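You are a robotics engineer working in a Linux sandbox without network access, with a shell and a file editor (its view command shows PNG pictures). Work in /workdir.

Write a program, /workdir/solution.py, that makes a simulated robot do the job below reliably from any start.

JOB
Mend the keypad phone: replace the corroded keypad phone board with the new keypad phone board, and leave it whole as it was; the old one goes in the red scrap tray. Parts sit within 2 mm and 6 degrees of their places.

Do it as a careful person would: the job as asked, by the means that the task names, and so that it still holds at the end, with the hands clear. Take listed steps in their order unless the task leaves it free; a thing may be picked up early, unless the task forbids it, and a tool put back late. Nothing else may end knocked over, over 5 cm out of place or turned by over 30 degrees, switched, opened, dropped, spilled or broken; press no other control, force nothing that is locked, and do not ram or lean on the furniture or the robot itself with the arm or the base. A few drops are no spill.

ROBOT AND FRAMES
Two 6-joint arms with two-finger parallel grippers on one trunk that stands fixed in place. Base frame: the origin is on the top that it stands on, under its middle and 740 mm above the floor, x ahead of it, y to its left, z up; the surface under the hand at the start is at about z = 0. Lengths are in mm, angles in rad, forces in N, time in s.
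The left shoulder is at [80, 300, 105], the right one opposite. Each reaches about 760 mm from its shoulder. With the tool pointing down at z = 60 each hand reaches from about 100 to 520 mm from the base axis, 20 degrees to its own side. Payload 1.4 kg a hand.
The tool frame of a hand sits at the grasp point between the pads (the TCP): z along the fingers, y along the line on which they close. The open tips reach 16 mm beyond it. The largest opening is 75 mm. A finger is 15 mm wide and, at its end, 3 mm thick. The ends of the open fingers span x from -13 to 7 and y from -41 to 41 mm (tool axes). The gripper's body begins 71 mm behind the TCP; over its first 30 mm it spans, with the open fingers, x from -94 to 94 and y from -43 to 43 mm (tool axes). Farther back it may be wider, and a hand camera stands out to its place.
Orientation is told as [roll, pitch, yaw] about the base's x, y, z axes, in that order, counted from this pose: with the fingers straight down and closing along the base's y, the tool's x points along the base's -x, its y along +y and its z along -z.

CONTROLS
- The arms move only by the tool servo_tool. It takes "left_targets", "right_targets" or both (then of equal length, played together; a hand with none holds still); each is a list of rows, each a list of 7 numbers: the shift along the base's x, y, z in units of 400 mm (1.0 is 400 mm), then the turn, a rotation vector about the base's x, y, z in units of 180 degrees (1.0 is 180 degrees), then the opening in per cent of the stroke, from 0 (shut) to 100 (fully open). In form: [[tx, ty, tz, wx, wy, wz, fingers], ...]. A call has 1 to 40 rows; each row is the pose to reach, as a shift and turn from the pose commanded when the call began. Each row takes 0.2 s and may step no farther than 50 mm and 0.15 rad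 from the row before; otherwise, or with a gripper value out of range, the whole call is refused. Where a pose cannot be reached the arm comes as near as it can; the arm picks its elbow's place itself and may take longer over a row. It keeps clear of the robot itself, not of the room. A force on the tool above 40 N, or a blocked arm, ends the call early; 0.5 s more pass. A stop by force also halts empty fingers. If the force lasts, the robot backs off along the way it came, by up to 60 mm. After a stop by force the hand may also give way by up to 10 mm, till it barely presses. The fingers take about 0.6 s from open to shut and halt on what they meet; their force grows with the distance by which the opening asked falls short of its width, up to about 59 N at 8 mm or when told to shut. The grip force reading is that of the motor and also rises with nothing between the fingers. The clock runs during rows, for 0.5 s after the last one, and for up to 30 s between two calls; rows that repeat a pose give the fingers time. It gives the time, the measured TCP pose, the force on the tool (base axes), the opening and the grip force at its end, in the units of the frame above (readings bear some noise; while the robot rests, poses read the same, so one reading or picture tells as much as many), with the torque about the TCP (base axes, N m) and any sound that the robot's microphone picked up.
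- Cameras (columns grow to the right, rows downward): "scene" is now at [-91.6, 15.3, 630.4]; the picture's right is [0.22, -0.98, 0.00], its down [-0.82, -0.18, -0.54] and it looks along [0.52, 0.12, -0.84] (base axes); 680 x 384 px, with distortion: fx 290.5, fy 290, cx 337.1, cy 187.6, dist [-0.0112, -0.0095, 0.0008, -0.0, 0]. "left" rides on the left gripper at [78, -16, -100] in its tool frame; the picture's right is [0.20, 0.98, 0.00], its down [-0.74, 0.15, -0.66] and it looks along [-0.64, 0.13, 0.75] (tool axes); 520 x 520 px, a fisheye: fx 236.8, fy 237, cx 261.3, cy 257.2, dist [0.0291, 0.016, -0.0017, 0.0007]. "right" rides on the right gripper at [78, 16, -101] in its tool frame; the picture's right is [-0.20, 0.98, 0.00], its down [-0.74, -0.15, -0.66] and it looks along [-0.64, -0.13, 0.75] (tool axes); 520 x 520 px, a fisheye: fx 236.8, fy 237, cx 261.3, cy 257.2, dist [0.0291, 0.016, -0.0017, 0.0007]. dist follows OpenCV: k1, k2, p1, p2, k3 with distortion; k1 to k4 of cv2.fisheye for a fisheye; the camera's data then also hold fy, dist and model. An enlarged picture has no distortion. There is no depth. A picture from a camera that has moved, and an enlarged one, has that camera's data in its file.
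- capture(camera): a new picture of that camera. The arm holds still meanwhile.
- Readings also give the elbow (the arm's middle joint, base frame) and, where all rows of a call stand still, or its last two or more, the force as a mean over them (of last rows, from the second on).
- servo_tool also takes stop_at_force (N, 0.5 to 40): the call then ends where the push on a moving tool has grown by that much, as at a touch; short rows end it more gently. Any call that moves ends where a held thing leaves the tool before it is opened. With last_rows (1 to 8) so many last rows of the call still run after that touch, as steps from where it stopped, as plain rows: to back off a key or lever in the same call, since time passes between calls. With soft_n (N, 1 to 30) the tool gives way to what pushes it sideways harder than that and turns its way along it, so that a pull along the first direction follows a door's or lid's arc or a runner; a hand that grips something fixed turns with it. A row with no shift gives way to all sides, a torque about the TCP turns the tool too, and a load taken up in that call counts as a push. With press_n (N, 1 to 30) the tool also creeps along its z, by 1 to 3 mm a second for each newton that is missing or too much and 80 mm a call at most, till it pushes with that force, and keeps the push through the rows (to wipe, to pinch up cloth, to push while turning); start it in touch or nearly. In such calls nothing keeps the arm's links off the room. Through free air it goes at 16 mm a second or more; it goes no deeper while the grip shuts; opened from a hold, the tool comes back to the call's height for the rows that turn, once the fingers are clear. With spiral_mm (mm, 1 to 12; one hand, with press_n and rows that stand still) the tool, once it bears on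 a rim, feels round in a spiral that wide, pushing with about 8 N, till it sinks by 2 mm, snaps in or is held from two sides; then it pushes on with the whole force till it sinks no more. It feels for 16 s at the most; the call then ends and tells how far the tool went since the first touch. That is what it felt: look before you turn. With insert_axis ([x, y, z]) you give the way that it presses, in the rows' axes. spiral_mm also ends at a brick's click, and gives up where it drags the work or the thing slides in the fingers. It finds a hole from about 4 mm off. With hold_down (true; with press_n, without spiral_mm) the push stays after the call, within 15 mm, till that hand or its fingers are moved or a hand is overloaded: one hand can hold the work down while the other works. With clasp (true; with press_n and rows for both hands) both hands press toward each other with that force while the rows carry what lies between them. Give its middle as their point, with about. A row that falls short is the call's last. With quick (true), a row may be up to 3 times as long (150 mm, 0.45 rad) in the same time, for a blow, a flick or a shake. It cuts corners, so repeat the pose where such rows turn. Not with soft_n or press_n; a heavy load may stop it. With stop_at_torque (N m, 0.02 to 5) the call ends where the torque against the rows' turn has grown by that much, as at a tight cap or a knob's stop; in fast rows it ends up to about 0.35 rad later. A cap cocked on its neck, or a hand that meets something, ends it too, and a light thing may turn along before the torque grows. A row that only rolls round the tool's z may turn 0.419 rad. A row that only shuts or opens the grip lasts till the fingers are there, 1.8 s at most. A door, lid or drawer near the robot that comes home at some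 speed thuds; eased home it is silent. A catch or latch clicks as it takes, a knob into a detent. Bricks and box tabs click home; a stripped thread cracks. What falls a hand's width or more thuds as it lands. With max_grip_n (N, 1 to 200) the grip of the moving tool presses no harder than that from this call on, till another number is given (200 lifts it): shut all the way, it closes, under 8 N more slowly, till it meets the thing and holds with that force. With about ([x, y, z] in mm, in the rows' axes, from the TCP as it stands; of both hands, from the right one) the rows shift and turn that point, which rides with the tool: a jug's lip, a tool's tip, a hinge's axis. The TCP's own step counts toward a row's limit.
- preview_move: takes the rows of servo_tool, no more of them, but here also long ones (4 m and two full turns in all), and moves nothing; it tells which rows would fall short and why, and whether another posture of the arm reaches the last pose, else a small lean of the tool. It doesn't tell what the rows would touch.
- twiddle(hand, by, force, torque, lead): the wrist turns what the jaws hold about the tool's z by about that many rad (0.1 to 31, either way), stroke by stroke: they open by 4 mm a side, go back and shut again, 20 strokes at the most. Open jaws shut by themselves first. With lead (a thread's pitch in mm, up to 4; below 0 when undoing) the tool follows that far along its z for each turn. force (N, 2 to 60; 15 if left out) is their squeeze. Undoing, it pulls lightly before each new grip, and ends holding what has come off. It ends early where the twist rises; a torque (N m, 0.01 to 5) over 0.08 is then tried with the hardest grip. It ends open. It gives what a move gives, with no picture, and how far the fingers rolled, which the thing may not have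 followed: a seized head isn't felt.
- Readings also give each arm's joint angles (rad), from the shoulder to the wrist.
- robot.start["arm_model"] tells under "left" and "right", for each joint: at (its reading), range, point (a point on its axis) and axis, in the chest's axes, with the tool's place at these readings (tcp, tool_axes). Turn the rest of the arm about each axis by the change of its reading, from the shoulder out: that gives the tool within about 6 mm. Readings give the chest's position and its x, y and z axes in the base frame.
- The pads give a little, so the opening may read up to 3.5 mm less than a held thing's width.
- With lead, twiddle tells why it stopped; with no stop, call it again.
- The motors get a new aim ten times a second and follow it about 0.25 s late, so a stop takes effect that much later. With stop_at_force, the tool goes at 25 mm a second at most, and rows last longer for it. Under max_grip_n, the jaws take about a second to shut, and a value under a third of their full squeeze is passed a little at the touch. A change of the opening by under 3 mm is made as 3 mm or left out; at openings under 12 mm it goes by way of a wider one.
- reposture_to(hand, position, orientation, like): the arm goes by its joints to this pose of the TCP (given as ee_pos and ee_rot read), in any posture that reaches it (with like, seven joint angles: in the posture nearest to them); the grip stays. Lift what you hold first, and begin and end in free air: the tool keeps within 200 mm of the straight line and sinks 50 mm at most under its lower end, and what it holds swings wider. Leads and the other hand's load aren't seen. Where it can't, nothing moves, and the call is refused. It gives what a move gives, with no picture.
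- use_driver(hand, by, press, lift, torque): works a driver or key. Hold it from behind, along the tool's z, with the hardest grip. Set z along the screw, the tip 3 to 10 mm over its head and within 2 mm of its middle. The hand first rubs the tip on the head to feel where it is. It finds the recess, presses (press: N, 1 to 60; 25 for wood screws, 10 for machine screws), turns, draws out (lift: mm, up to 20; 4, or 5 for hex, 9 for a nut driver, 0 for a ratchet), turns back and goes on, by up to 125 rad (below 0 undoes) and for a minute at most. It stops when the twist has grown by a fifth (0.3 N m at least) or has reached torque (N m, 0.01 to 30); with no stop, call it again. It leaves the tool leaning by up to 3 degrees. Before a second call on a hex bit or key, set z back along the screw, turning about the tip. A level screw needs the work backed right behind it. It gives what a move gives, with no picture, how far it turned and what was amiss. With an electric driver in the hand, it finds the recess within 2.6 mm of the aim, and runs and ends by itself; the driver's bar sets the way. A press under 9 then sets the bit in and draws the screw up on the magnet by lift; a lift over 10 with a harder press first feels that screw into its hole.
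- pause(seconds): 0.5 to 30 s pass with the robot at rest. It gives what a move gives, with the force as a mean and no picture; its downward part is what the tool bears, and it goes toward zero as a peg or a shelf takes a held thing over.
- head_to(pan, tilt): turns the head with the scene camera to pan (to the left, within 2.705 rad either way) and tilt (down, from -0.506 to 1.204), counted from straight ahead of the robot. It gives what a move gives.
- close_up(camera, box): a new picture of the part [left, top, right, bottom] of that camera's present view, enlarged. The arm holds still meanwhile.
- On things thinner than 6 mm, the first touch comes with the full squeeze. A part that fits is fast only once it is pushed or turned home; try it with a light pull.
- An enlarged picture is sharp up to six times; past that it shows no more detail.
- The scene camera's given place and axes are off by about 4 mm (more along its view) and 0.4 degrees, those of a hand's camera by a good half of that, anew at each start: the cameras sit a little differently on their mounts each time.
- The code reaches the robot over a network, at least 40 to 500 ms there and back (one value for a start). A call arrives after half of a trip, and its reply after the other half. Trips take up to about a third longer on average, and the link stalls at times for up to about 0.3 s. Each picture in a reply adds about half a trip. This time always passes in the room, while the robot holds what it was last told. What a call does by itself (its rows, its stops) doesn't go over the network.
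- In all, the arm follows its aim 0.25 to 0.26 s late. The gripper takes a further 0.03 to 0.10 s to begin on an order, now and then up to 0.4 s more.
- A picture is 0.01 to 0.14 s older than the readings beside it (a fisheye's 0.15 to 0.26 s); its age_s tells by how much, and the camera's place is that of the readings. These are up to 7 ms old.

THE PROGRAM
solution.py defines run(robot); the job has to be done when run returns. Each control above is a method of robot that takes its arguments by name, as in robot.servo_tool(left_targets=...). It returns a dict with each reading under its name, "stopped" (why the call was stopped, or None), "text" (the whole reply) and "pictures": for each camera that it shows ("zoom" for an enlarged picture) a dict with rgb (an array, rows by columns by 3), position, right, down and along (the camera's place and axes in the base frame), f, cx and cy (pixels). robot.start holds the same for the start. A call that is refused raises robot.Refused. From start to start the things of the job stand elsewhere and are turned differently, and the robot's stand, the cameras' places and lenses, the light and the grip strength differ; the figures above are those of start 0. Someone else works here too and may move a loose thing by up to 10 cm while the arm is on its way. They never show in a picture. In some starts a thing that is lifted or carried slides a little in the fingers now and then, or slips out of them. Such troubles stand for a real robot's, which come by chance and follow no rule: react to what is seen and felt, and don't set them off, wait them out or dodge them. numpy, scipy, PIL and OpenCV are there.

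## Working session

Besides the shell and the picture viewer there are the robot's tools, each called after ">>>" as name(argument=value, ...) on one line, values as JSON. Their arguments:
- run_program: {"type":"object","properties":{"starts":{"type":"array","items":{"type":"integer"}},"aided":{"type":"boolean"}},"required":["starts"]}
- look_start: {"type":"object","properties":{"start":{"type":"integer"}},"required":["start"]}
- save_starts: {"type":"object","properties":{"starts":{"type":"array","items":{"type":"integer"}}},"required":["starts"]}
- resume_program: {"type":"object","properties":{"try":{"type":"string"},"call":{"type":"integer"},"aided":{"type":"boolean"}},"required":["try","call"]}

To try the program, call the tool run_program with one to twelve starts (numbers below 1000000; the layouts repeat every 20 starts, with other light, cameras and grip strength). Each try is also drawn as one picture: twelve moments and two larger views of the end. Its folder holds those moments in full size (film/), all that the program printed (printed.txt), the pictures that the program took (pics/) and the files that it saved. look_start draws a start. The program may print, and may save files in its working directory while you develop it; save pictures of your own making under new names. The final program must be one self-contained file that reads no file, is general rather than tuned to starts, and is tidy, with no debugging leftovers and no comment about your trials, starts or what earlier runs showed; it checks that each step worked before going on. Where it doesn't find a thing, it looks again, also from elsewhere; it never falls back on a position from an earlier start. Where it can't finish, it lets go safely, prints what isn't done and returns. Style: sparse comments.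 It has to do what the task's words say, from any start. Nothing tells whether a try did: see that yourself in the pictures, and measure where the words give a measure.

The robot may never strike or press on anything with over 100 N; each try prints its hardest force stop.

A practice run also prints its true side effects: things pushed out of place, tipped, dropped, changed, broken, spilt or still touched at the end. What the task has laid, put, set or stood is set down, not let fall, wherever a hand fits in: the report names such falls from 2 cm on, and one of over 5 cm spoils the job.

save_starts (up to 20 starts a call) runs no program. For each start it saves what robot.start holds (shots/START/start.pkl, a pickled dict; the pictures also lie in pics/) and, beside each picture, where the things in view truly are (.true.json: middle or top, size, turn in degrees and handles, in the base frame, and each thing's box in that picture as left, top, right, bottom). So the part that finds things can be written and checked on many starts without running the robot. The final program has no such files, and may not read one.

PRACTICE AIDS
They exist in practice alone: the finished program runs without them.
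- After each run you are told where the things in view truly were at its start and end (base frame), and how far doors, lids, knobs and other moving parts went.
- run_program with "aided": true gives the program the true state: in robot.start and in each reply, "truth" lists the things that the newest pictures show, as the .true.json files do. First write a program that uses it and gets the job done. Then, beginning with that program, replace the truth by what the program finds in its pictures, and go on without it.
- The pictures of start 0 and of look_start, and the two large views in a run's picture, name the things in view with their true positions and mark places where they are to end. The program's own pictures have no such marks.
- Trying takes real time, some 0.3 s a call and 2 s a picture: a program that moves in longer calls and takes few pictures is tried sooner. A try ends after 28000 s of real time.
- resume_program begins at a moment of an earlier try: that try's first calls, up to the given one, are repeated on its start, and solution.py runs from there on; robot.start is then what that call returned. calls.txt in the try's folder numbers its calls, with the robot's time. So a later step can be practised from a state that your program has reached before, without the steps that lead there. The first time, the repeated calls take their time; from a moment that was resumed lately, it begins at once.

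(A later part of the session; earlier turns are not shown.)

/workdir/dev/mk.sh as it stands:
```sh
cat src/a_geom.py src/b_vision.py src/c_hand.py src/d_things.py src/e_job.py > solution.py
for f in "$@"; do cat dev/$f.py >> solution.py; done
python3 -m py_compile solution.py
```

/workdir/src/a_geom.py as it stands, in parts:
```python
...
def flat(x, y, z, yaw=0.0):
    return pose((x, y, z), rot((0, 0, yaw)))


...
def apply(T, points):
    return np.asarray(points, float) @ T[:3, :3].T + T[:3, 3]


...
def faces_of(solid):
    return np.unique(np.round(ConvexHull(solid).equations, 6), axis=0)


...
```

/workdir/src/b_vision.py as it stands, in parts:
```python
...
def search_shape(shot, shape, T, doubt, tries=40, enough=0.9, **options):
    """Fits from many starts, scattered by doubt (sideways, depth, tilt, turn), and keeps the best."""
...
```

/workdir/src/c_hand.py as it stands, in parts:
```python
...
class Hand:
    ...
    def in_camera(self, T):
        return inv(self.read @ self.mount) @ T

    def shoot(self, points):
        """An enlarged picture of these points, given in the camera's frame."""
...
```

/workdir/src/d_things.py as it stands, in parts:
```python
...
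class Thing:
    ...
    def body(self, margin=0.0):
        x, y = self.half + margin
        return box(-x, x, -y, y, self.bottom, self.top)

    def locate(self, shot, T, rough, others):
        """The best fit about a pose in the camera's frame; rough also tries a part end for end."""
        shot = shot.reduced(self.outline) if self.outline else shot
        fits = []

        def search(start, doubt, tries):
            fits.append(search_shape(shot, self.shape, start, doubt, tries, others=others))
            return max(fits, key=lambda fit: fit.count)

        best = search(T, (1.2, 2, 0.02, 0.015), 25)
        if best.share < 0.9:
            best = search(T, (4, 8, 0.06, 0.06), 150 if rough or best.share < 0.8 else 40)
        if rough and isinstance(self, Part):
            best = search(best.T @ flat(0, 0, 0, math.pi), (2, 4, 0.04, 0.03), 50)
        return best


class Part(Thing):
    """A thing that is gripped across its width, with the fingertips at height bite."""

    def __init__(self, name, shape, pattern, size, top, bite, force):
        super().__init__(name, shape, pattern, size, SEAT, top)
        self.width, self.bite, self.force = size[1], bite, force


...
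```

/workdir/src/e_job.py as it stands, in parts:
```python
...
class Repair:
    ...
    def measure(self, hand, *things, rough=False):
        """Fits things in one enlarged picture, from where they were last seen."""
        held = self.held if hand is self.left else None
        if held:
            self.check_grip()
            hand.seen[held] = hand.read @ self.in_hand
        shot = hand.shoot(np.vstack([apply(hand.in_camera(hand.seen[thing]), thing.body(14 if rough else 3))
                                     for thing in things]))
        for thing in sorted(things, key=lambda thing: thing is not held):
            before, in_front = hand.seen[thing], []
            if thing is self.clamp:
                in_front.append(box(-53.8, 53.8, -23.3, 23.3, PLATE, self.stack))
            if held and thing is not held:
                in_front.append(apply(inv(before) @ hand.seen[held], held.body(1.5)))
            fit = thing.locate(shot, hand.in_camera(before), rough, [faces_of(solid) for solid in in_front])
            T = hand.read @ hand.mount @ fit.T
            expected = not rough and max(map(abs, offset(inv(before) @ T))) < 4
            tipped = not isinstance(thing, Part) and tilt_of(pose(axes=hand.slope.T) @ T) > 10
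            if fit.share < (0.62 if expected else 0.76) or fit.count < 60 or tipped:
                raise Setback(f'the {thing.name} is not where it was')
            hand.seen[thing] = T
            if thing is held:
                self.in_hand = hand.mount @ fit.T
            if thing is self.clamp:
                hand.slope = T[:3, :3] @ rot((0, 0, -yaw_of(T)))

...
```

View /workdir/runs/030_start10/film.png

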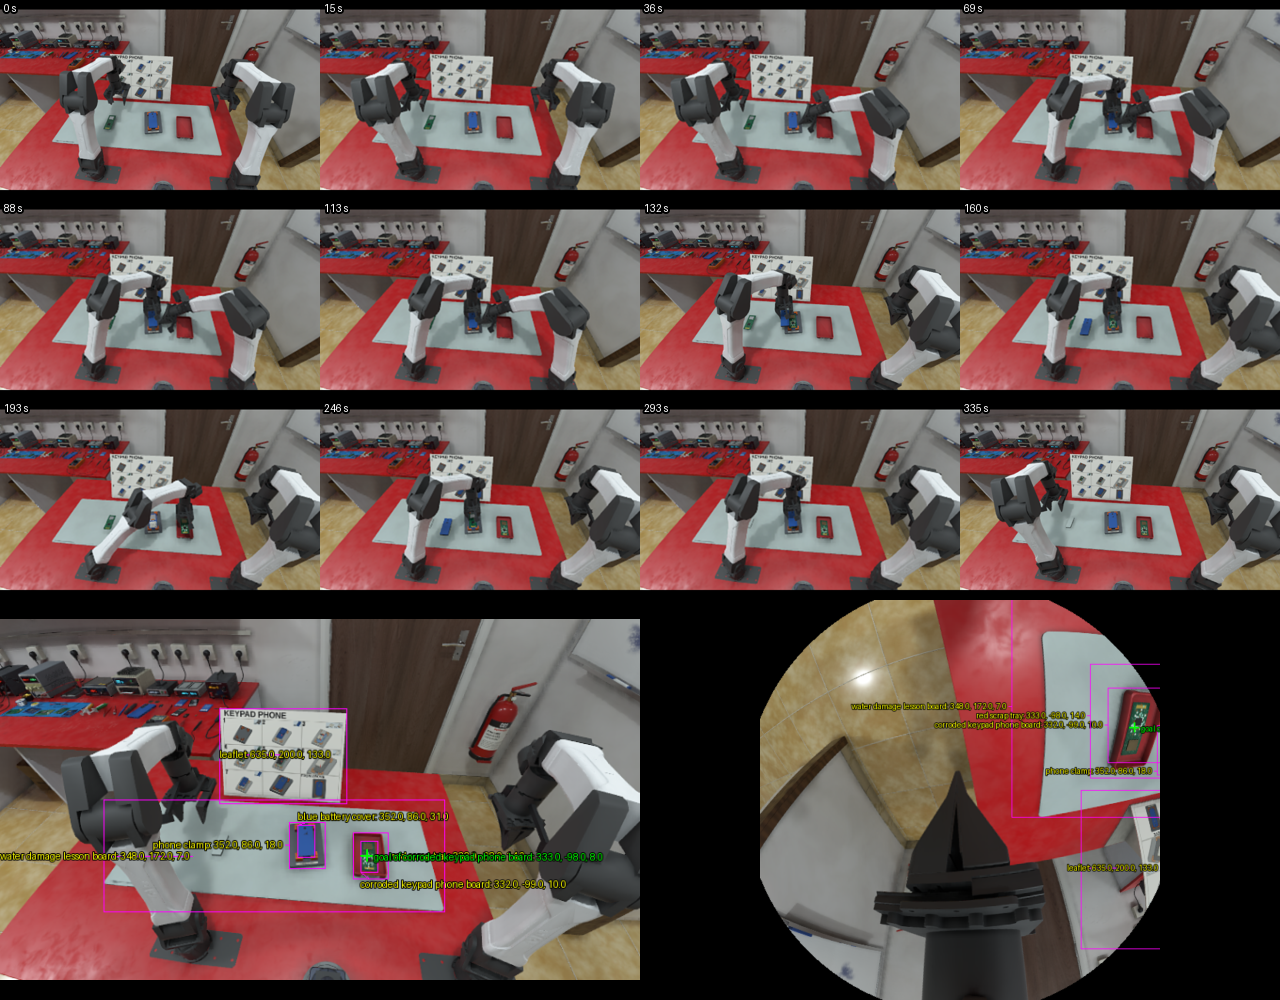

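```bash
cd /workdir && python3 - <<'EOF'
def rep(s,a,b,n=1):
    assert s.count(a)>=1,a
    return s.replace(a,b,n)
p='src/e_job.py'; s=open(p).read()
s=rep(s,'''        shot = hand.shoot(np.vstack([apply(hand.in_camera(hand.seen[thing]), thing.body(14 if rough else 3))
                                     for thing in things]))
''','''        bodies = {thing: apply(hand.in_camera(hand.seen[thing]), thing.body(14 if rough else 3)) for thing in things}
        shot = hand.shoot(np.vstack(list(bodies.values())))
''')
s=rep(s,'''            fit = thing.locate(shot, hand.in_camera(before), rough, [faces_of(solid) for solid in in_front])
''','''            hints = hand.in_camera(before), rough, [faces_of(solid) for solid in in_front]
            fit = thing.locate(shot, *hints)
            if fit.share < 0.85 and isinstance(thing, Part) and len(things) > 1:
                fit = max(fit, thing.locate(hand.shoot(bodies[thing]), *hints), key=lambda fit: fit.share)
''')
open(p,'w').write(s)
p='src/d_things.py'; s=open(p).read()
a=s.index("        fits = []\n"); b=s.index("class Part(")
s=s[:a]+'''        best = search_shape(shot, self.shape, T, (1.2, 2, 0.02, 0.015), 25, others=others)

        def rival(start, doubt, tries):
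            fit = search_shape(shot, self.shape, start, doubt, tries, others=others)
            return fit if fit.count > 1.03 * best.count else best

        if best.share < (0.9 if rough else 0.85):
            best = rival(T, (4, 8, 0.06, 0.06), 150 if rough or best.share < 0.75 else 40)
        if rough and isinstance(self, Part):
            best = rival(best.T @ flat(0, 0, 0, math.pi), (2, 4, 0.04, 0.03), 50)
        return best


'''+s[b:]
open(p,'w').write(s)
EOF
sh dev/mk.sh hook
```

```text
(no output)
```

>>> run_program(starts=[113,114,116,117,118,119,107,112])

```text
start 113: the program ran to its end; ended at 346 s after 196 calls; force stops 0; side effects: none; picture: runs/031_start113/film.png
truly, at the start (base frame, mm): phone clamp middle [320.0, 111.0, 18.0], turned -109.0 degrees; new keypad phone board middle [345.0, 320.0, 15.0], turned -90.0 degrees; blue front shell middle [320.0, 111.0, 22.0], turned -109.0 degrees; black middle frame middle [320.0, 111.0, 26.0], turned -109.0 degrees; blue battery cover middle [320.0, 111.0, 31.0], turned -109.0 degrees; red scrap tray inside top [345.0, -120.0, 8.0], turned -90.0 degrees; water damage lesson board middle [365.0, 150.0, 7.0], turned -90.0 degrees; red scrap tray middle [345.0, -120.0, 14.0], turned -90.0 degrees; leaflet middle [635.0, 150.0, 133.0], turned -90.0 degrees
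truly, at the end (base frame, mm): phone clamp middle [320.0, 111.0, 18.0], turned -109.0 degrees; new keypad phone board middle [320.0, 111.0, 24.0], turned -109.0 degrees; blue front shell middle [320.0, 111.0, 22.0], turned -109.0 degrees; black middle frame middle [320.0, 111.0, 26.0], turned -109.0 degrees; blue battery cover middle [320.0, 111.0, 31.0], turned -109.0 degrees; corroded keypad phone board middle [344.0, -118.0, 10.0], turned -90.0 degrees; red scrap tray inside top [345.0, -120.0, 8.0], turned -90.0 degrees; water damage lesson board middle [365.0, 150.0, 7.0], turned -90.0 degrees; red scrap tray middle [345.0, -120.0, 14.0], turned -90.0 degrees; leaflet middle [635.0, 150.0, 133.0], turned -90.0 degrees
14S 14S 16F The phone is mended.

start 114: the program ran to its end; ended at 842 s after 396 calls; force stops 0; side effects: none; picture: runs/031_start114/film.png
truly, at the start (base frame, mm): phone clamp middle [395.0, 73.0, 18.0], turned -100.0 degrees; new keypad phone board middle [331.0, 315.0, 15.0], turned -89.0 degrees; blue front shell middle [395.0, 73.0, 22.0], turned -100.0 degrees; black middle frame middle [395.0, 73.0, 26.0], turned -100.0 degrees; blue battery cover middle [395.0, 73.0, 31.0], turned -100.0 degrees; red scrap tray inside top [335.0, -125.0, 8.0], turned -89.0 degrees; water damage lesson board middle [352.0, 145.0, 7.0], turned -89.0 degrees; red scrap tray middle [335.0, -125.0, 14.0], turned -89.0 degrees; leaflet middle [635.0, 150.0, 133.0], turned -90.0 degrees
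truly, at the end (base frame, mm): phone clamp middle [396.0, 73.0, 18.0], turned -100.0 degrees; new keypad phone board middle [331.0, 315.0, 15.0], turned -89.0 degrees; blue front shell middle [396.0, 73.0, 22.0], turned -100.0 degrees; black middle frame middle [396.0, 73.0, 26.0], turned -100.0 degrees; blue battery cover middle [396.0, 73.0, 31.0], turned -101.0 degrees; red scrap tray inside top [335.0, -125.0, 8.0], turned -89.0 degrees; water damage lesson board middle [353.0, 145.0, 7.0], turned -89.0 degrees; red scrap tray middle [335.0, -125.0, 14.0], turned -89.0 degrees; leaflet middle [635.0, 150.0, 133.0], turned -90.0 degrees
14S 12S 14S 12S REACH 141 row 1 (row 1: joint 4 at its end (1 is at the shoulder); short by 4.0 mm and 0.0 rad)
a move of the left arm was cut short; trying again
REACH 144 row 6 (row 6: joint 4 at its end (1 is at the shoulder); short by 6.0 mm and 0.0 rad)
the back of the phone is not where it was; trying again
S the phone had come out of the clamp; trying again
13S 12S 16S 12S REACH 354 row 3 (row 3: joint 4 at its end (1 is at the shoulder); short by 6.0 mm and 0.0 rad)
a move of the left arm was cut short; trying again
the left hand has not arrived; trying again
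S Stopped, as the phone had come out of the clamp. Not done: open the phone, lay its back aside, scrap the corroded board, fit the new board, close the phone.

start 116: the program ran to its end; ended at 519 s after 208 calls; force stops 0; side effects: none; picture: runs/031_start116/film.png
truly, at the start (base frame, mm): phone clamp middle [322.0, 44.0, 18.0], turned -129.0 degrees; new keypad phone board middle [281.0, 295.0, 15.0], turned -89.0 degrees; blue front shell middle [322.0, 44.0, 22.0], turned -129.0 degrees; black middle frame middle [322.0, 44.0, 26.0], turned -129.0 degrees; blue battery cover middle [322.0, 44.0, 31.0], turned -129.0 degrees; red scrap tray inside top [286.0, -145.0, 8.0], turned -89.0 degrees; red scrap tray middle [286.0, -145.0, 14.0], turned -89.0 degrees; water damage lesson board middle [303.0, 126.0, 7.0], turned -89.0 degrees; leaflet middle [593.0, 117.0, 133.0], turned -90.0 degrees
truly, at the end (base frame, mm): phone clamp middle [323.0, 44.0, 18.0], turned -129.0 degrees; new keypad phone board middle [323.0, 44.0, 24.0], turned -129.0 degrees; blue front shell middle [323.0, 44.0, 22.0], turned -129.0 degrees; black middle frame middle [323.0, 44.0, 26.0], turned -129.0 degrees; blue battery cover middle [323.0, 44.0, 31.0], turned -129.0 degrees; corroded keypad phone board middle [284.0, -146.0, 10.0], turned -89.0 degrees; red scrap tray inside top [287.0, -144.0, 8.0], turned -89.0 degrees; red scrap tray middle [287.0, -144.0, 14.0], turned -89.0 degrees; water damage lesson board middle [303.0, 126.0, 7.0], turned -89.0 degrees; leaflet middle [593.0, 117.0, 133.0], turned -90.0 degrees
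12S 11F The phone is mended.

start 117: the program ran to its end; ended at 399 s after 200 calls; force stops 0; side effects: none; picture: runs/031_start117/film.png
truly, at the start (base frame, mm): phone clamp middle [300.0, 185.0, 18.0], turned -95.0 degrees; new keypad phone board middle [288.0, 310.0, 15.0], turned -90.0 degrees; blue front shell middle [300.0, 185.0, 22.0], turned -95.0 degrees; black middle frame middle [300.0, 185.0, 26.0], turned -95.0 degrees; blue battery cover middle [300.0, 185.0, 31.0], turned -95.0 degrees; red scrap tray inside top [289.0, -130.0, 8.0], turned -90.0 degrees; water damage lesson board middle [309.0, 140.0, 7.0], turned -90.0 degrees; red scrap tray middle [289.0, -130.0, 14.0], turned -90.0 degrees; leaflet middle [585.0, 150.0, 133.0], turned -90.0 degrees
truly, at the end (base frame, mm): phone clamp middle [300.0, 185.0, 18.0], turned -95.0 degrees; new keypad phone board middle [302.0, 185.0, 24.0], turned -95.0 degrees; blue front shell middle [300.0, 185.0, 22.0], turned -95.0 degrees; black middle frame middle [300.0, 185.0, 26.0], turned -95.0 degrees; blue battery cover middle [301.0, 185.0, 31.0], turned -95.0 degrees; corroded keypad phone board middle [290.0, -129.0, 10.0], turned -90.0 degrees; red scrap tray inside top [289.0, -130.0, 8.0], turned -90.0 degrees; water damage lesson board middle [309.0, 140.0, 7.0], turned -90.0 degrees; red scrap tray middle [289.0, -130.0, 14.0], turned -90.0 degrees; leaflet middle [585.0, 150.0, 133.0], turned -90.0 degrees
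16S 17F STOP 66 stopped in row 9 (left hand): the held thing left the tool; the commanded pose is now the 
a move of the left arm was cut short; trying again
the back of the phone slipped out of the fingers; trying again
The phone is mended.

start 118: the program ran to its end; ended at 389 s after 185 calls; force stops 0; side effects: none; picture: runs/031_start118/film.png
truly, at the start (base frame, mm): phone clamp middle [313.0, 98.0, 18.0], turned -127.0 degrees; new keypad phone board middle [273.0, 286.0, 15.0], turned -90.0 degrees; blue front shell middle [313.0, 98.0, 22.0], turned -127.0 degrees; black middle frame middle [313.0, 98.0, 26.0], turned -127.0 degrees; blue battery cover middle [313.0, 98.0, 31.0], turned -127.0 degrees; red scrap tray inside top [275.0, -154.0, 8.0], turned -90.0 degrees; red scrap tray middle [275.0, -154.0, 14.0], turned -90.0 degrees; water damage lesson board middle [294.0, 116.0, 7.0], turned -90.0 degrees; leaflet middle [587.0, 85.0, 133.0], turned -92.0 degrees
truly, at the end (base frame, mm): phone clamp middle [313.0, 99.0, 18.0], turned -127.0 degrees; new keypad phone board middle [313.0, 99.0, 24.0], turned -127.0 degrees; blue front shell middle [313.0, 99.0, 22.0], turned -127.0 degrees; black middle frame middle [313.0, 99.0, 26.0], turned -127.0 degrees; blue battery cover middle [313.0, 99.0, 31.0], turned -127.0 degrees; corroded keypad phone board middle [276.0, -155.0, 10.0], turned -90.0 degrees; red scrap tray inside top [275.0, -154.0, 8.0], turned -90.0 degrees; red scrap tray middle [275.0, -154.0, 14.0], turned -90.0 degrees; water damage lesson board middle [294.0, 116.0, 7.0], turned -90.0 degrees; leaflet middle [587.0, 85.0, 133.0], turned -92.0 degrees
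11S 13F The phone is mended.

start 119: the program ran to its end; ended at 356 s after 178 calls; force stops 0; side effects: none; picture: runs/031_start119/film.png
truly, at the start (base frame, mm): phone clamp middle [330.0, 59.0, 18.0], turned -124.0 degrees; new keypad phone board middle [345.0, 320.0, 15.0], turned -90.0 degrees; blue front shell middle [330.0, 59.0, 22.0], turned -124.0 degrees; black middle frame middle [330.0, 59.0, 26.0], turned -124.0 degrees; blue battery cover middle [330.0, 59.0, 31.0], turned -124.0 degrees; red scrap tray inside top [345.0, -120.0, 8.0], turned -90.0 degrees; water damage lesson board middle [365.0, 150.0, 7.0], turned -90.0 degrees; red scrap tray middle [345.0, -120.0, 14.0], turned -90.0 degrees; leaflet middle [639.0, 102.0, 133.0], turned -91.0 degrees
truly, at the end (base frame, mm): phone clamp middle [330.0, 60.0, 18.0], turned -124.0 degrees; new keypad phone board middle [330.0, 60.0, 24.0], turned -125.0 degrees; blue front shell middle [330.0, 60.0, 22.0], turned -124.0 degrees; black middle frame middle [330.0, 60.0, 26.0], turned -125.0 degrees; blue battery cover middle [330.0, 60.0, 31.0], turned -124.0 degrees; corroded keypad phone board middle [344.0, -118.0, 10.0], turned -90.0 degrees; red scrap tray inside top [345.0, -120.0, 8.0], turned -90.0 degrees; water damage lesson board middle [365.0, 150.0, 7.0], turned -90.0 degrees; red scrap tray middle [345.0, -120.0, 14.0], turned -90.0 degrees; leaflet middle [639.0, 102.0, 133.0], turned -91.0 degrees
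12S 15F The phone is mended.

start 107: the program ran to its end; ended at 367 s after 159 calls; force stops 0; side effects: none; picture: runs/031_start107/film.png
truly, at the start (base frame, mm): phone clamp middle [367.0, 154.0, 18.0], turned -132.0 degrees; new keypad phone board middle [329.0, 299.0, 15.0], turned -89.0 degrees; blue front shell middle [367.0, 154.0, 22.0], turned -132.0 degrees; black middle frame middle [367.0, 154.0, 26.0], turned -132.0 degrees; blue battery cover middle [367.0, 154.0, 31.0], turned -132.0 degrees; red scrap tray inside top [337.0, -141.0, 8.0], turned -89.0 degrees; red scrap tray middle [337.0, -141.0, 14.0], turned -89.0 degrees; water damage lesson board middle [352.0, 130.0, 7.0], turned -89.0 degrees; leaflet middle [635.0, 150.0, 133.0], turned -90.0 degrees
truly, at the end (base frame, mm): phone clamp middle [367.0, 154.0, 18.0], turned -132.0 degrees; new keypad phone board middle [367.0, 154.0, 24.0], turned -132.0 degrees; blue front shell middle [367.0, 154.0, 22.0], turned -132.0 degrees; black middle frame middle [367.0, 154.0, 26.0], turned -132.0 degrees; blue battery cover middle [367.0, 154.0, 31.0], turned -132.0 degrees; corroded keypad phone board middle [337.0, -141.0, 10.0], turned -89.0 degrees; red scrap tray inside top [337.0, -141.0, 8.0], turned -89.0 degrees; water damage lesson board middle [352.0, 130.0, 7.0], turned -89.0 degrees; red scrap tray middle [337.0, -141.0, 14.0], turned -89.0 degrees; leaflet middle [635.0, 150.0, 133.0], turned -90.0 degrees
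12F The phone is mended.

start 112: the program ran to its end; ended at 466 s after 210 calls; force stops 0; side effects: none; picture: runs/031_start112/film.png
truly, at the start (base frame, mm): phone clamp middle [402.0, 68.0, 18.0], turned -128.0 degrees; new keypad phone board middle [328.0, 307.0, 15.0], turned -91.0 degrees; blue front shell middle [402.0, 68.0, 22.0], turned -128.0 degrees; black middle frame middle [402.0, 68.0, 26.0], turned -128.0 degrees; blue battery cover middle [402.0, 68.0, 31.0], turned -128.0 degrees; red scrap tray inside top [323.0, -133.0, 8.0], turned -91.0 degrees; water damage lesson board middle [346.0, 137.0, 7.0], turned -91.0 degrees; red scrap tray middle [323.0, -133.0, 14.0], turned -91.0 degrees; leaflet middle [635.0, 144.0, 133.0], turned -91.0 degrees
truly, at the end (base frame, mm): phone clamp middle [402.0, 68.0, 18.0], turned -128.0 degrees; new keypad phone board middle [402.0, 68.0, 24.0], turned -128.0 degrees; blue front shell middle [402.0, 68.0, 22.0], turned -128.0 degrees; black middle frame middle [402.0, 68.0, 26.0], turned -128.0 degrees; blue battery cover middle [402.0, 68.0, 31.0], turned -128.0 degrees; corroded keypad phone board middle [322.0, -133.0, 10.0], turned -90.0 degrees; red scrap tray inside top [323.0, -133.0, 8.0], turned -91.0 degrees; water damage lesson board middle [346.0, 137.0, 7.0], turned -91.0 degrees; red scrap tray middle [323.0, -133.0, 14.0], turned -91.0 degrees; leaflet middle [635.0, 144.0, 133.0], turned -91.0 degrees
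11F The phone is mended.
```

```bash
cd /workdir; cut -c1-210 runs/031_start114/trace.txt | sed -n '/> grasp/,$p' | grep -v "lean\|> unb\|> rec\|raise\|> line\|> carry" | head -130
```

```text
[21 41s] > grasp back of the phone phone clamp
[23 46s]   m l ['back ', 'phone'] 0.98/209 0.89/542 tip [ 0.06 -0.46 46.02] [ 0.2  0.2 -0.1]  rel [ 0.32  0.08 -0.16  0.07  0.48  0.13]  f [ 4.6 -3.3  0.9] op 55.9
[29 65s]   m l ['back ', 'phone'] 0.99/212 0.93/528 tip [-0.29  0.73 37.02] [0.  0.  0.2]  rel [ 0.37  0.05 -0.14  0.01  0.58  0.07]  f [ 0.4 -0.4  0.3] op 55.9
[33 76s]   m l ['back ', 'phone'] 1.00/213 0.96/537 tip [ 0.5   0.19 24.35] [ 0.4 -0.3 -0. ]  rel [ 0.5   0.1  -0.21  0.31  0.48  0.07]  f [ 0.  -0.7  0.1] op 55.9
[35 80s]   pull 8.7 42.2 [-7.1  4.5 -5.8]
[36 81s]   pull 11.2 42.7 [-2.8  1.9 -6.1]
[37 82s] HEARD pop
[37 82s]   pull 14.2 42.7 [-3.9  2.5 -7.9]
[38 83s]   pull 17.0 42.9 [-2.2  2.5 -8.2]
[39 84s]   pull 19.5 43.4 [-1.6  0.8 -8.1]
[40 85s]   pull 22.4 43.5 [-2.8  0.9 -9.8]
[41 86s]   pull 25.2 43.7 [ -2.8   2.  -11.5]
[42 87s]   pull 27.8 44.1 [  2.1  -0.8 -11.5]
[43 88s]   pull 30.7 44.2 [ -3.8   1.  -13.6]
[44 89s] HEARD pop
[44 89s]   pull 14.2 63.7 [ 2.6 -1.5 -0.9]
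[45 91s]   travel l [404. 115.  64.] miss [-0.7  0.2  4.5] [-0.2 -0.4 -0.1] calls 1
[46 91s]   m l ['phone', 'back '] 0.99/150 0.85/386 tip [ 0.41 43.94 46.51] [0.1 0.1 0.1]  rel [ 0.16 43.86 22.   -0.69 -1.7   0.03]  inhand [-0.25 -0.08 -0.51 -0.83 -1.82 -0.12] f [-1.5  0.7 -1.3] op 46.5
[47 91s] shows False
[48 94s]   travel l [398.  68.  68.] miss [-1.3  2.9  0.6] [0.3 0.1 0.1] calls 1
[49 94s]   m l ['phone', 'back '] 1.00/153 0.81/349 0.81/350 tip [ 3.8  -1.22 50.64] [ 0.8  1.5 -0. ]  rel [ 3.48 -1.22 26.11  0.32 -0.31 -0.12]  inhand [-0.26 -0.03 -0.53 -0.46 -1.79 -0.1 ] f [-2.1  2.1 -0.8] 
[49 94s] > seat_back
[51 99s]   m l ['phone', 'back '] 1.00/152 0.84/351 0.84/352 tip [ 1.13 -0.66 42.91] [0.6 2.  0.1]  rel [ 0.77 -0.68 18.38 -0.17  0.25  0.05]  inhand [-0.28 -0.05 -0.53 -0.76 -1.71 -0.07] f [-0.2  0.2 -0.7] op 
[53 104s]   m l ['phone', 'back '] 0.99/151 0.87/367 tip [-0.01  0.17 36.93] [0.7 1.8 0.1]  rel [-0.37  0.13 12.45 -0.06  0.02  0.04]  inhand [-0.29 -0.07 -0.49 -0.8  -1.77 -0.08] f [ 0.5 -0.3 -1.3] op 46.5
[55 114s]   m l ['phone', 'back '] 1.00/153 0.95/474 tip [ 0.11 -0.15 25.92] [0.6 1.6 0.2]  rel [-0.24 -0.07  1.39  0.21 -0.2   0.19]  inhand [-0.28  0.06 -0.54 -0.35 -1.8   0.02] f [-1.1  0.9  5.8] op 46.5
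[56 116s] HEARD snap
[57 119s] pressed 28 1 [0.1 0.5 0.8]
[58 120s]   pull 7.8 42.2 [-3.1  2.1 -5.8]
[59 121s]   pull 10.0 43.0 [ 0.8 -0.8 -5. ]
[60 122s]   pull 13.5 42.5 [-3.8  3.1 -7.9]
[61 123s]   pull 16.1 42.9 [-3.6  1.9 -7.4]
[62 124s]   pull 18.7 43.3 [-4.1  2.7 -9.2]
[63 125s]   pull 21.4 43.6 [ -2.    2.2 -10. ]
[64 126s]   pull 24.4 43.6 [ -4.5   2.7 -11.4]
[65 127s]   pull 26.9 44.1 [ -4.1   1.6 -11.8]
[66 128s] HEARD pop
[66 128s]   pull 16.4 57.6 [ 2.9 -2.8 -0.7]
[67 130s]   travel l [403. 114.  64.] miss [-0.5  0.   4.2] [-0.5 -0.8 -0.5] calls 1
[68 130s]   m l ['phone', 'back '] 0.99/153 0.93/414 tip [-0.02 42.6  47.86] [0.8 2.9 0.1]  rel [-0.04 42.56 23.11  0.06 -0.53  0.01]  inhand [ 0.11 -0.08 -0.74 -0.71 -3.46 -0.12] f [-1.   1.1 -1.2] op 46.5
[69 130s] shows False
[70 132s]   travel l [399.  73.  68.] miss [-2.  -1.5  1.9] [-0.1  0.2  0.3] calls 1
[71 132s]   m l ['phone', 'back '] 0.99/151 0.83/358 0.82/357 tip [ 3.72  3.75 50.24] [0.7 3.3 0. ]  rel [ 3.66  3.72 25.51  0.09 -0.19 -0.1 ]  inhand [ 0.09 -0.06 -0.72 -0.64 -3.47 -0.12] f [-1.7  0.4 -2.2] op
[71 132s] > seat_back
[73 138s]   m l ['phone', 'back '] 1.00/152 0.83/350 0.83/350 tip [-0.24 -0.07 43.08] [0.7 3.1 0.1]  rel [-0.31 -0.11 18.36 -0.15 -0.29  0.  ]  inhand [ 0.07 -0.08 -0.72 -0.87 -3.43 -0.1 ] f [-0.6  0.4 -0.4] op
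[76 147s]   m l ['phone', 'back '] 1.00/152 0.85/371 tip [ 0.32 -0.77 37.32] [ 0.9  3.4 -0. ]  rel [ 0.24 -0.78 12.6   0.11 -0.03 -0.07]  inhand [ 0.06 -0.04 -0.72 -0.76 -3.39 -0.07] f [ 2.1 -2.1 -0.6] op 46.5
[78 156s]   m l ['phone', 'back '] 1.00/153 0.92/458 tip [-0.24 -0.02 26.07] [0.5 3.2 0.1]  rel [-0.28  0.04  1.33  0.1  -0.24  0.12]  inhand [ 0.1   0.04 -0.74 -0.38 -3.42 -0.01] f [-0.4  0.3  6.7] op 46.5
[79 159s] HEARD snap
[80 161s] pressed 28 2 [-2.9  1.3 -1.4]
[81 162s]   pull 7.5 42.5 [-4.3  3.6 -6. ]
[82 163s]   pull 10.2 42.8 [-1.3  1.7 -5.3]
[83 164s]   pull 13.2 42.8 [-5.4  3.9 -6.5]
[84 165s]   pull 16.0 43.0 [-2.8  3.1 -8.7]
[85 166s]   pull 18.7 43.3 [-3.5  2.3 -9. ]
[86 167s]   pull 21.3 43.7 [ -4.4   3.  -10.2]
[87 168s]   pull 24.1 43.9 [ -5.    2.6 -11.3]
[88 169s]   pull 26.8 44.2 [ -3.2   2.1 -11.9]
[89 170s]   pull 29.5 44.5 [ -4.    1.5 -12.1]
[90 171s]   pull 32.3 44.7 [ -4.1   2.7 -14.2]
[91 172s] HEARD pop
[91 172s]   pull 14.0 66.0 [ 1.9 -0.9 -2.4]
[92 174s]   travel l [402. 115.  64.] miss [1.3 0.3 4.4] [-0.4 -0.6 -0.3] calls 1
[93 174s]   m l ['phone', 'back '] 1.00/154 0.93/408 tip [-1.32 43.99 47.24] [0.8 4.3 0.2]  rel [-1.02 43.94 22.27 -0.28 -1.08  0.11]  inhand [ 0.51 -0.09 -0.93 -1.04 -5.37 -0.13] f [ 0.6 -0.2 -1.6] op 46.5
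[94 174s] shows False
[95 176s]   travel l [398.  73.  70.] miss [-1.5 -1.5 -0.4] [0.1 0.4 0.2] calls 1
[96 176s]   m l ['phone', 'back '] 1.00/153 0.85/368 0.85/367 tip [ 3.03  3.21 52.42] [1.1 5.  0.1]  rel [ 3.3   3.19 27.47  0.15 -0.39 -0.06]  inhand [ 0.51 -0.07 -0.92 -0.91 -5.4  -0.15] f [-1.7  0.9 -1.7] op
[96 176s] > seat_back
[98 181s]   m l ['phone', 'back '] 1.00/153 0.81/338 0.85/357 tip [-0.67  0.04 44.21] [0.3 5.9 0.3]  rel [-0.43 -0.04 19.25 -0.66  0.52  0.18]  inhand [ 0.52 -0.1  -0.93 -0.96 -5.4  -0.11] f [ 0.5 -0.3 -0.7] op
[100 187s]   m l ['phone', 'back '] 0.99/152 0.86/367 tip [-0.55 -0.11 38.17] [1.6 4.4 0.1]  rel [-0.28 -0.11 13.24  0.71 -0.83 -0.1 ]  inhand [ 0.48 -0.08 -0.9  -0.91 -5.27 -0.13] f [-0.3  1.6 -0.7] op 46.5
[104 198s]   m l ['phone', 'back '] 0.99/152 0.87/376 tip [-0.34  0.09 37.09] [0.7 5.2 0. ]  rel [-0.15  0.03 12.16 -0.2   0.13 -0.07]  inhand [ 0.44 -0.09 -0.89 -0.92 -5.05 -0.11] f [-2.   1.3 -1.4] op 46.5
[106 208s]   m l ['phone', 'back '] 1.00/154 0.92/454 tip [ 0.   -0.07 26.33] [ 0.9  5.1 -0. ]  rel [ 0.22  0.03  1.36  0.53  0.1  -0.07]  inhand [ 0.47  0.05 -0.94 -0.39 -5.04 -0.  ] f [ 0.8 -1.3  7.7] op 46.5
[107 210s] HEARD snap
[108 213s] pressed 28 3 [-5.9  3.6 -3.1]
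[109 214s]   pull 8.2 42.7 [-3.6  3.2 -3.6]
[110 215s]   pull 11.1 42.8 [-4.9  1.8 -6.3]
[111 216s]   pull 13.8 43.1 [-4.4  3.4 -7.1]
[112 217s]   pull 16.7 43.2 [-4.1  2.7 -8.2]
[113 218s]   pull 19.3 43.6 [-6.   3.2 -9.8]
[114 219s]   pull 22.1 43.8 [-4.7  4.1 -9.2]
[115 220s]   pull 24.8 44.1 [ -5.1   3.4 -12.5]
[116 221s]   pull 27.4 44.5 [ -5.2   3.  -12.3]
[117 222s] HEARD pop
[117 222s]   pull 16.3 58.6 [ 0.9 -0.2 -2.5]
[118 224s]   travel l [402. 116.  63.] miss [ 1.5 -0.4  5.4] [-0.2 -0.4 -0.2] calls 1
[119 224s]   m l ['phone', 'back '] 1.00/153 0.89/388 tip [-1.7  44.59 47.27] [0.6 5.7 0.1]  rel [-1.   44.55 22.07 -0.39 -1.59 -0.  ]  inhand [ 0.99 -0.08 -1.11 -0.98 -7.25 -0.14] f [ 1.4 -0.7 -0.9] op 46.5
[120 224s] shows False
[121 226s]   travel l [397.  73.  68.] miss [-0.4 -1.8  2.3] [0.4 0.6 0.1] calls 1
[122 226s]   m l ['phone', 'back '] 0.99/151 0.85/360 0.84/359 tip [ 0.92  2.73 50.52] [0.6 6.3 0.1]  rel [ 1.56  2.69 25.32 -0.37 -0.92 -0.02]  inhand [ 0.97 -0.08 -1.11 -0.99 -7.27 -0.15] f [-0.9  1.1 -1.6] o
[122 226s] > seat_back
[124 232s]   m l ['phone', 'back '] 1.00/152 0.90/371 tip [-0.77 -0.24 45.24] [1.  6.9 0.4]  rel [-0.15 -0.26 20.03  0.01 -0.41  0.25]  inhand [ 0.97 -0.07 -1.11 -0.98 -7.28 -0.14] f [-1.2  1.8 -0.4] op 46.5
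[130 250s]   m l ['phone', 'back '] 1.00/153 0.92/392 tip [-0.9   0.12 37.64] [ 1.   7.3 -0. ]  rel [-0.36  0.13 12.44  0.07  0.18 -0.14]  inhand [ 0.91 -0.04 -1.11 -0.94 -7.08 -0.1 ] f [-1.   0.6 -1.7] op 46.5
[132 259s]   m l ['phone', 'back '] 1.00/152 0.94/483 tip [-0.3  -0.12 26.55] [ 0.9  7.1 -0. ]  rel [ 0.28 -0.01  1.35  0.42  0.04 -0.05]  inhand [ 0.95  0.06 -1.1  -0.48 -7.11 -0.  ] f [-0.1 -1.2  6. ] op 46.5
[133 262s] HEARD snap
[134 264s] pressed 28 4 [-1.1  0.3  0.4]
[135 266s]   pull 8.9 42.9 [-8.6  5.  -8. ]
[136 267s]   pull 11.7 43.1 [-4.2  2.7 -5.2]
[137 268s]   pull 14.4 43.4 [-10.2   5.  -10.9]
[138 269s]   pull 17.0 43.8 [-1.6  0.2 -6.6]
[139 270s]   pull 19.9 43.9 [ 2.6 -0.6 -6.3]
[140 271s]   pull 22.8 44.0 [ 1.  -0.8 -7.5]
[141 272s] REACH row 1 (row 1: joint 4 at its end (1 is at the shoulder); short by 4.0 mm and 0.0 rad)
[141 272s] ! pull a move of the left arm was cut short
[141 272s] ! open_phone a move of the left arm was cut short
[142 274s] > release
[144 277s] REACH row 6 (row 6: joint 4 at its end (1 is at the shoulder); short by 6.0 mm and 0.0 rad)
[144 277s] ! release a move of the left arm was cut short
[144 277s] ! recover a move of the left arm was cut short
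[144 277s] > open_phone
[144 277s] > find phone clamp
[145 279s]   travel l [390.  72.  84.] miss [ 5.3 -2.5  3.4] [-0.6 -1.8 -0.1] calls 1
[146 279s]   glance left phone clamp True [395.52  70.09   5.77] -10 [0.5, 0.58, 0.7, 0.87, 1.03, 0.86, 0.57, 0.4, 0.3]
[147 279s]   m l ['phone'] 0.90/563 tip [-5.56  1.56 67.19] [0.9 2.4 0.2]   f [ 2.2 -0.6  0.6] op 56.4
[148 279s]   m l ['phone', 'back '] 0.86/536 0.97/207 tip [-5.55  1.61 67.12] [0.8 2.3 0.2]  rel [ 0.14 -0.38  0.31 -0.23 -0.46 -0.33]  f [ 2.2 -0.6  0.6] op 56.4
[148 279s] > brace
[149 285s]   travel l [334. 401. 110.] miss [ 6.4 -0.7  2.7] [-0.1 -1.4 -0.1] calls 1
[150 289s]   travel r [357.  22. 102.] miss [ 2.8  1.5 -0.7] [ 0.4 -0.2 -0. ] calls 1
[151 289s]   glance right phone clamp True [395.57  75.31   6.12] -10 [0.58, 0.66, 0.77, 0.92, 0.99, 0.95, 0.75, 0.59, 0.46]
[152 289s]   m r ['phone'] 0.81/564 0.81/564 tip [-27.42 -46.29  86.97] [ 43.3  -7.4 -15.1]   f [ 0.1 -0.5  0.5] op 74.9
[155 302s]   m r ['phone'] 0.89/492 tip [-22.8  -41.51  44.06] [ 44.7  -6.8 -16.6]   f [ 0.7 -0.4 -0.1] op 0.0
[157 307s]   m r ['phone'] 0.87/449 tip [-25.48 -31.    24.02] [ 44.5  -6.6 -16.2]   f [-0.4 -0.1  0.1] op 0.0
[159 316s]   bear [-25.3  -33.71  14.75] [-1.19  0.02 11.58]
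[160 320s]   travel l [389.  73.  88.] miss [ 6.3 -3.8 -0.7] [-0.2 -1.1  0.1] calls 1
[162 320s] ! measure left phone clamp back of the phone the back of the phone is not where it was
[162 320s] ! open_phone the back of the phone is not where it was
[167 339s]   travel r [ 300. -399.  147.] miss [ 0.3 -1.   2.6] [ 0.5 -0.2  0.2] calls 1
[167 339s] > open_phone
[167 339s] > find phone clamp
[168 340s]   travel l [389.  72.  89.] miss [ 6.4 -2.8 -1.1] [-0.2 -1.1  0.2] calls 1
[169 340s]   glance left phone clamp True [395.06  69.42   0.96] -10 [0.64, 0.73, 0.88, 0.98, 0.88, 0.68, 0.52, 0.41, 0.31]
[170 340s]   m l ['phone'] 0.76/481 0.76/481 0.47/101 0.49/105 0.47/101 0.48/102 0.82/520 0.82/520 tip [-6.6   0.98 71.77] [ 0.6  1.5 -0.1]   f [-1.7  1.2 -1. ] op 56.4
[172 340s] ! measure left phone clamp back of the phone the back of the phone is not where it was
```

```bash
cd /workdir && cut -c1-200 runs/031_start117/trace.txt | sed -n '/STOPPED/,/> scrap/p' | grep -v "lean\|> unb\|> rec\|raise\|> line\|> carry" | head -40;  cut -c1-200 runs/031_start117/trace.txt | sed -n '/> work_onto/,/> close/p'
```

```text
[66 120s] STOPPED stopped in row 9 (left hand): the held thing left the tool; the commanded pose is now the measured one
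[66 120s] HEARD snap
[66 120s] ! lay_aside back of the phone a move of the left arm was cut short
[67 122s] > lay_aside back of the phone
[67 122s] > fetch back of the phone
[67 122s] ! measure left back of the phone the back of the phone slipped out of the fingers
[67 122s] ! fetch back of the phone the back of the phone slipped out of the fingers
[67 122s] ! lay_aside back of the phone the back of the phone slipped out of the fingers
[69 125s] > lay_aside back of the phone
[69 125s] > fetch back of the phone
[69 125s] > find back of the phone
[70 126s]   travel l [280.  66.  86.] miss [ 4.8 -6.6 -1.7] [-1.5 -0.7  0.3] calls 1
[71 126s]   glance left back of the phone True [292.7   95.44 -11.83] 0 [0.7, 0.82, 0.89, 0.91, 0.87, 0.81, 0.75, 0.69, 0.64]
[72 129s]   travel l [288. 102.  85.] miss [ 4.2 -6.3 -0.7] [-1.8 -1.1  0.4] calls 1
[73 129s]   glance left back of the phone True [294.7   97.44 -11.71] 0 [0.68, 0.81, 0.9, 0.92, 0.88, 0.82, 0.76, 0.7, 0.64]
[74 129s]   m l ['back '] 0.93/199 0.86/185 tip [-3.58  3.95 86.06] [ 2.6  5.2 -0.4]   f [ 0.2 -0.6  0.4] op 56.1
[74 129s] > grasp back of the phone
[77 138s]   m l ['back '] 0.96/205 tip [ 0.69  3.35 47.81] [-0.  -0.9 -0.2]   f [0.1 0.2 0.8] op 56.1
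[79 143s]   m l ['back '] 0.96/205 tip [ 0.11  0.2  37.13] [ 0.5  0.  -0.1]   f [-0.3  0.4 -0.3] op 56.1
[85 162s]   m l ['back '] 1.00/204 tip [ 1.05 -1.44 24.41] [-0.9 -0.8 -0.2]   f [ 1.9 -1.7  0.3] op 56.1
[88 166s]   m l ['back '] 0.96/146 tip [ 3.33 -0.03 21.95] [ 0.2 -1.9  0.6]   inhand [-3.32  0.07  2.16 -0.18  1.94 -0.6 ] f [ 0.8 -0.3 -1.2] op 46.6
[90 166s] spot [235.67   4.22 -18.8 ] -0.0022951937249732707
[91 170s]   travel l [233.  11.  50.] miss [ 3.7 -7.1 -2.6] [-1.  -0.9  0.1] calls 1
[92 170s]   m l ['back '] 1.00/152 tip [ 1.2  -0.19 24.42] [-0.6 -0.7  0.2]   inhand [-1.23  0.22 -0.4   0.64  0.74 -0.17] f [ 0.   0.5 -0.5] op 46.6
[92 170s] > set_down 
[98 183s] > release 9
[101 187s]   m l ['back '] 1.00/214 tip [-0.32  1.58 43.93] [ 2.1 -0.5  0.2]   f [-1.   2.4 -1.1] op 56.4
[101 187s] > scrap_old_board
[154 300s] > work_onto_pins
[156 306s]   m l ['phone', 'new b'] 0.95/242 1.00/522 tip [ 1.77 -0.06 19.63] [-0.2  0.  -0. ]  rel [ 0.5   0.07 -0.44 -0.2   0.07  0.1 ]  inhand [-1.27  0.12  0.53 -0.04  0.06  0.12] f [-0.6  0.   0.
[156 306s] > release
[159 310s]   m l ['phone', 'new b'] 0.99/576 0.94/288 tip [-0.71  0.69 43.52] [-0.   0.2 -0.1]  rel [ 0.53  0.09 -0.61 -0.04  0.16  0.13]  f [-0.1 -0.9 -0.2] op 52.4
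[159 310s] > close_phone
```

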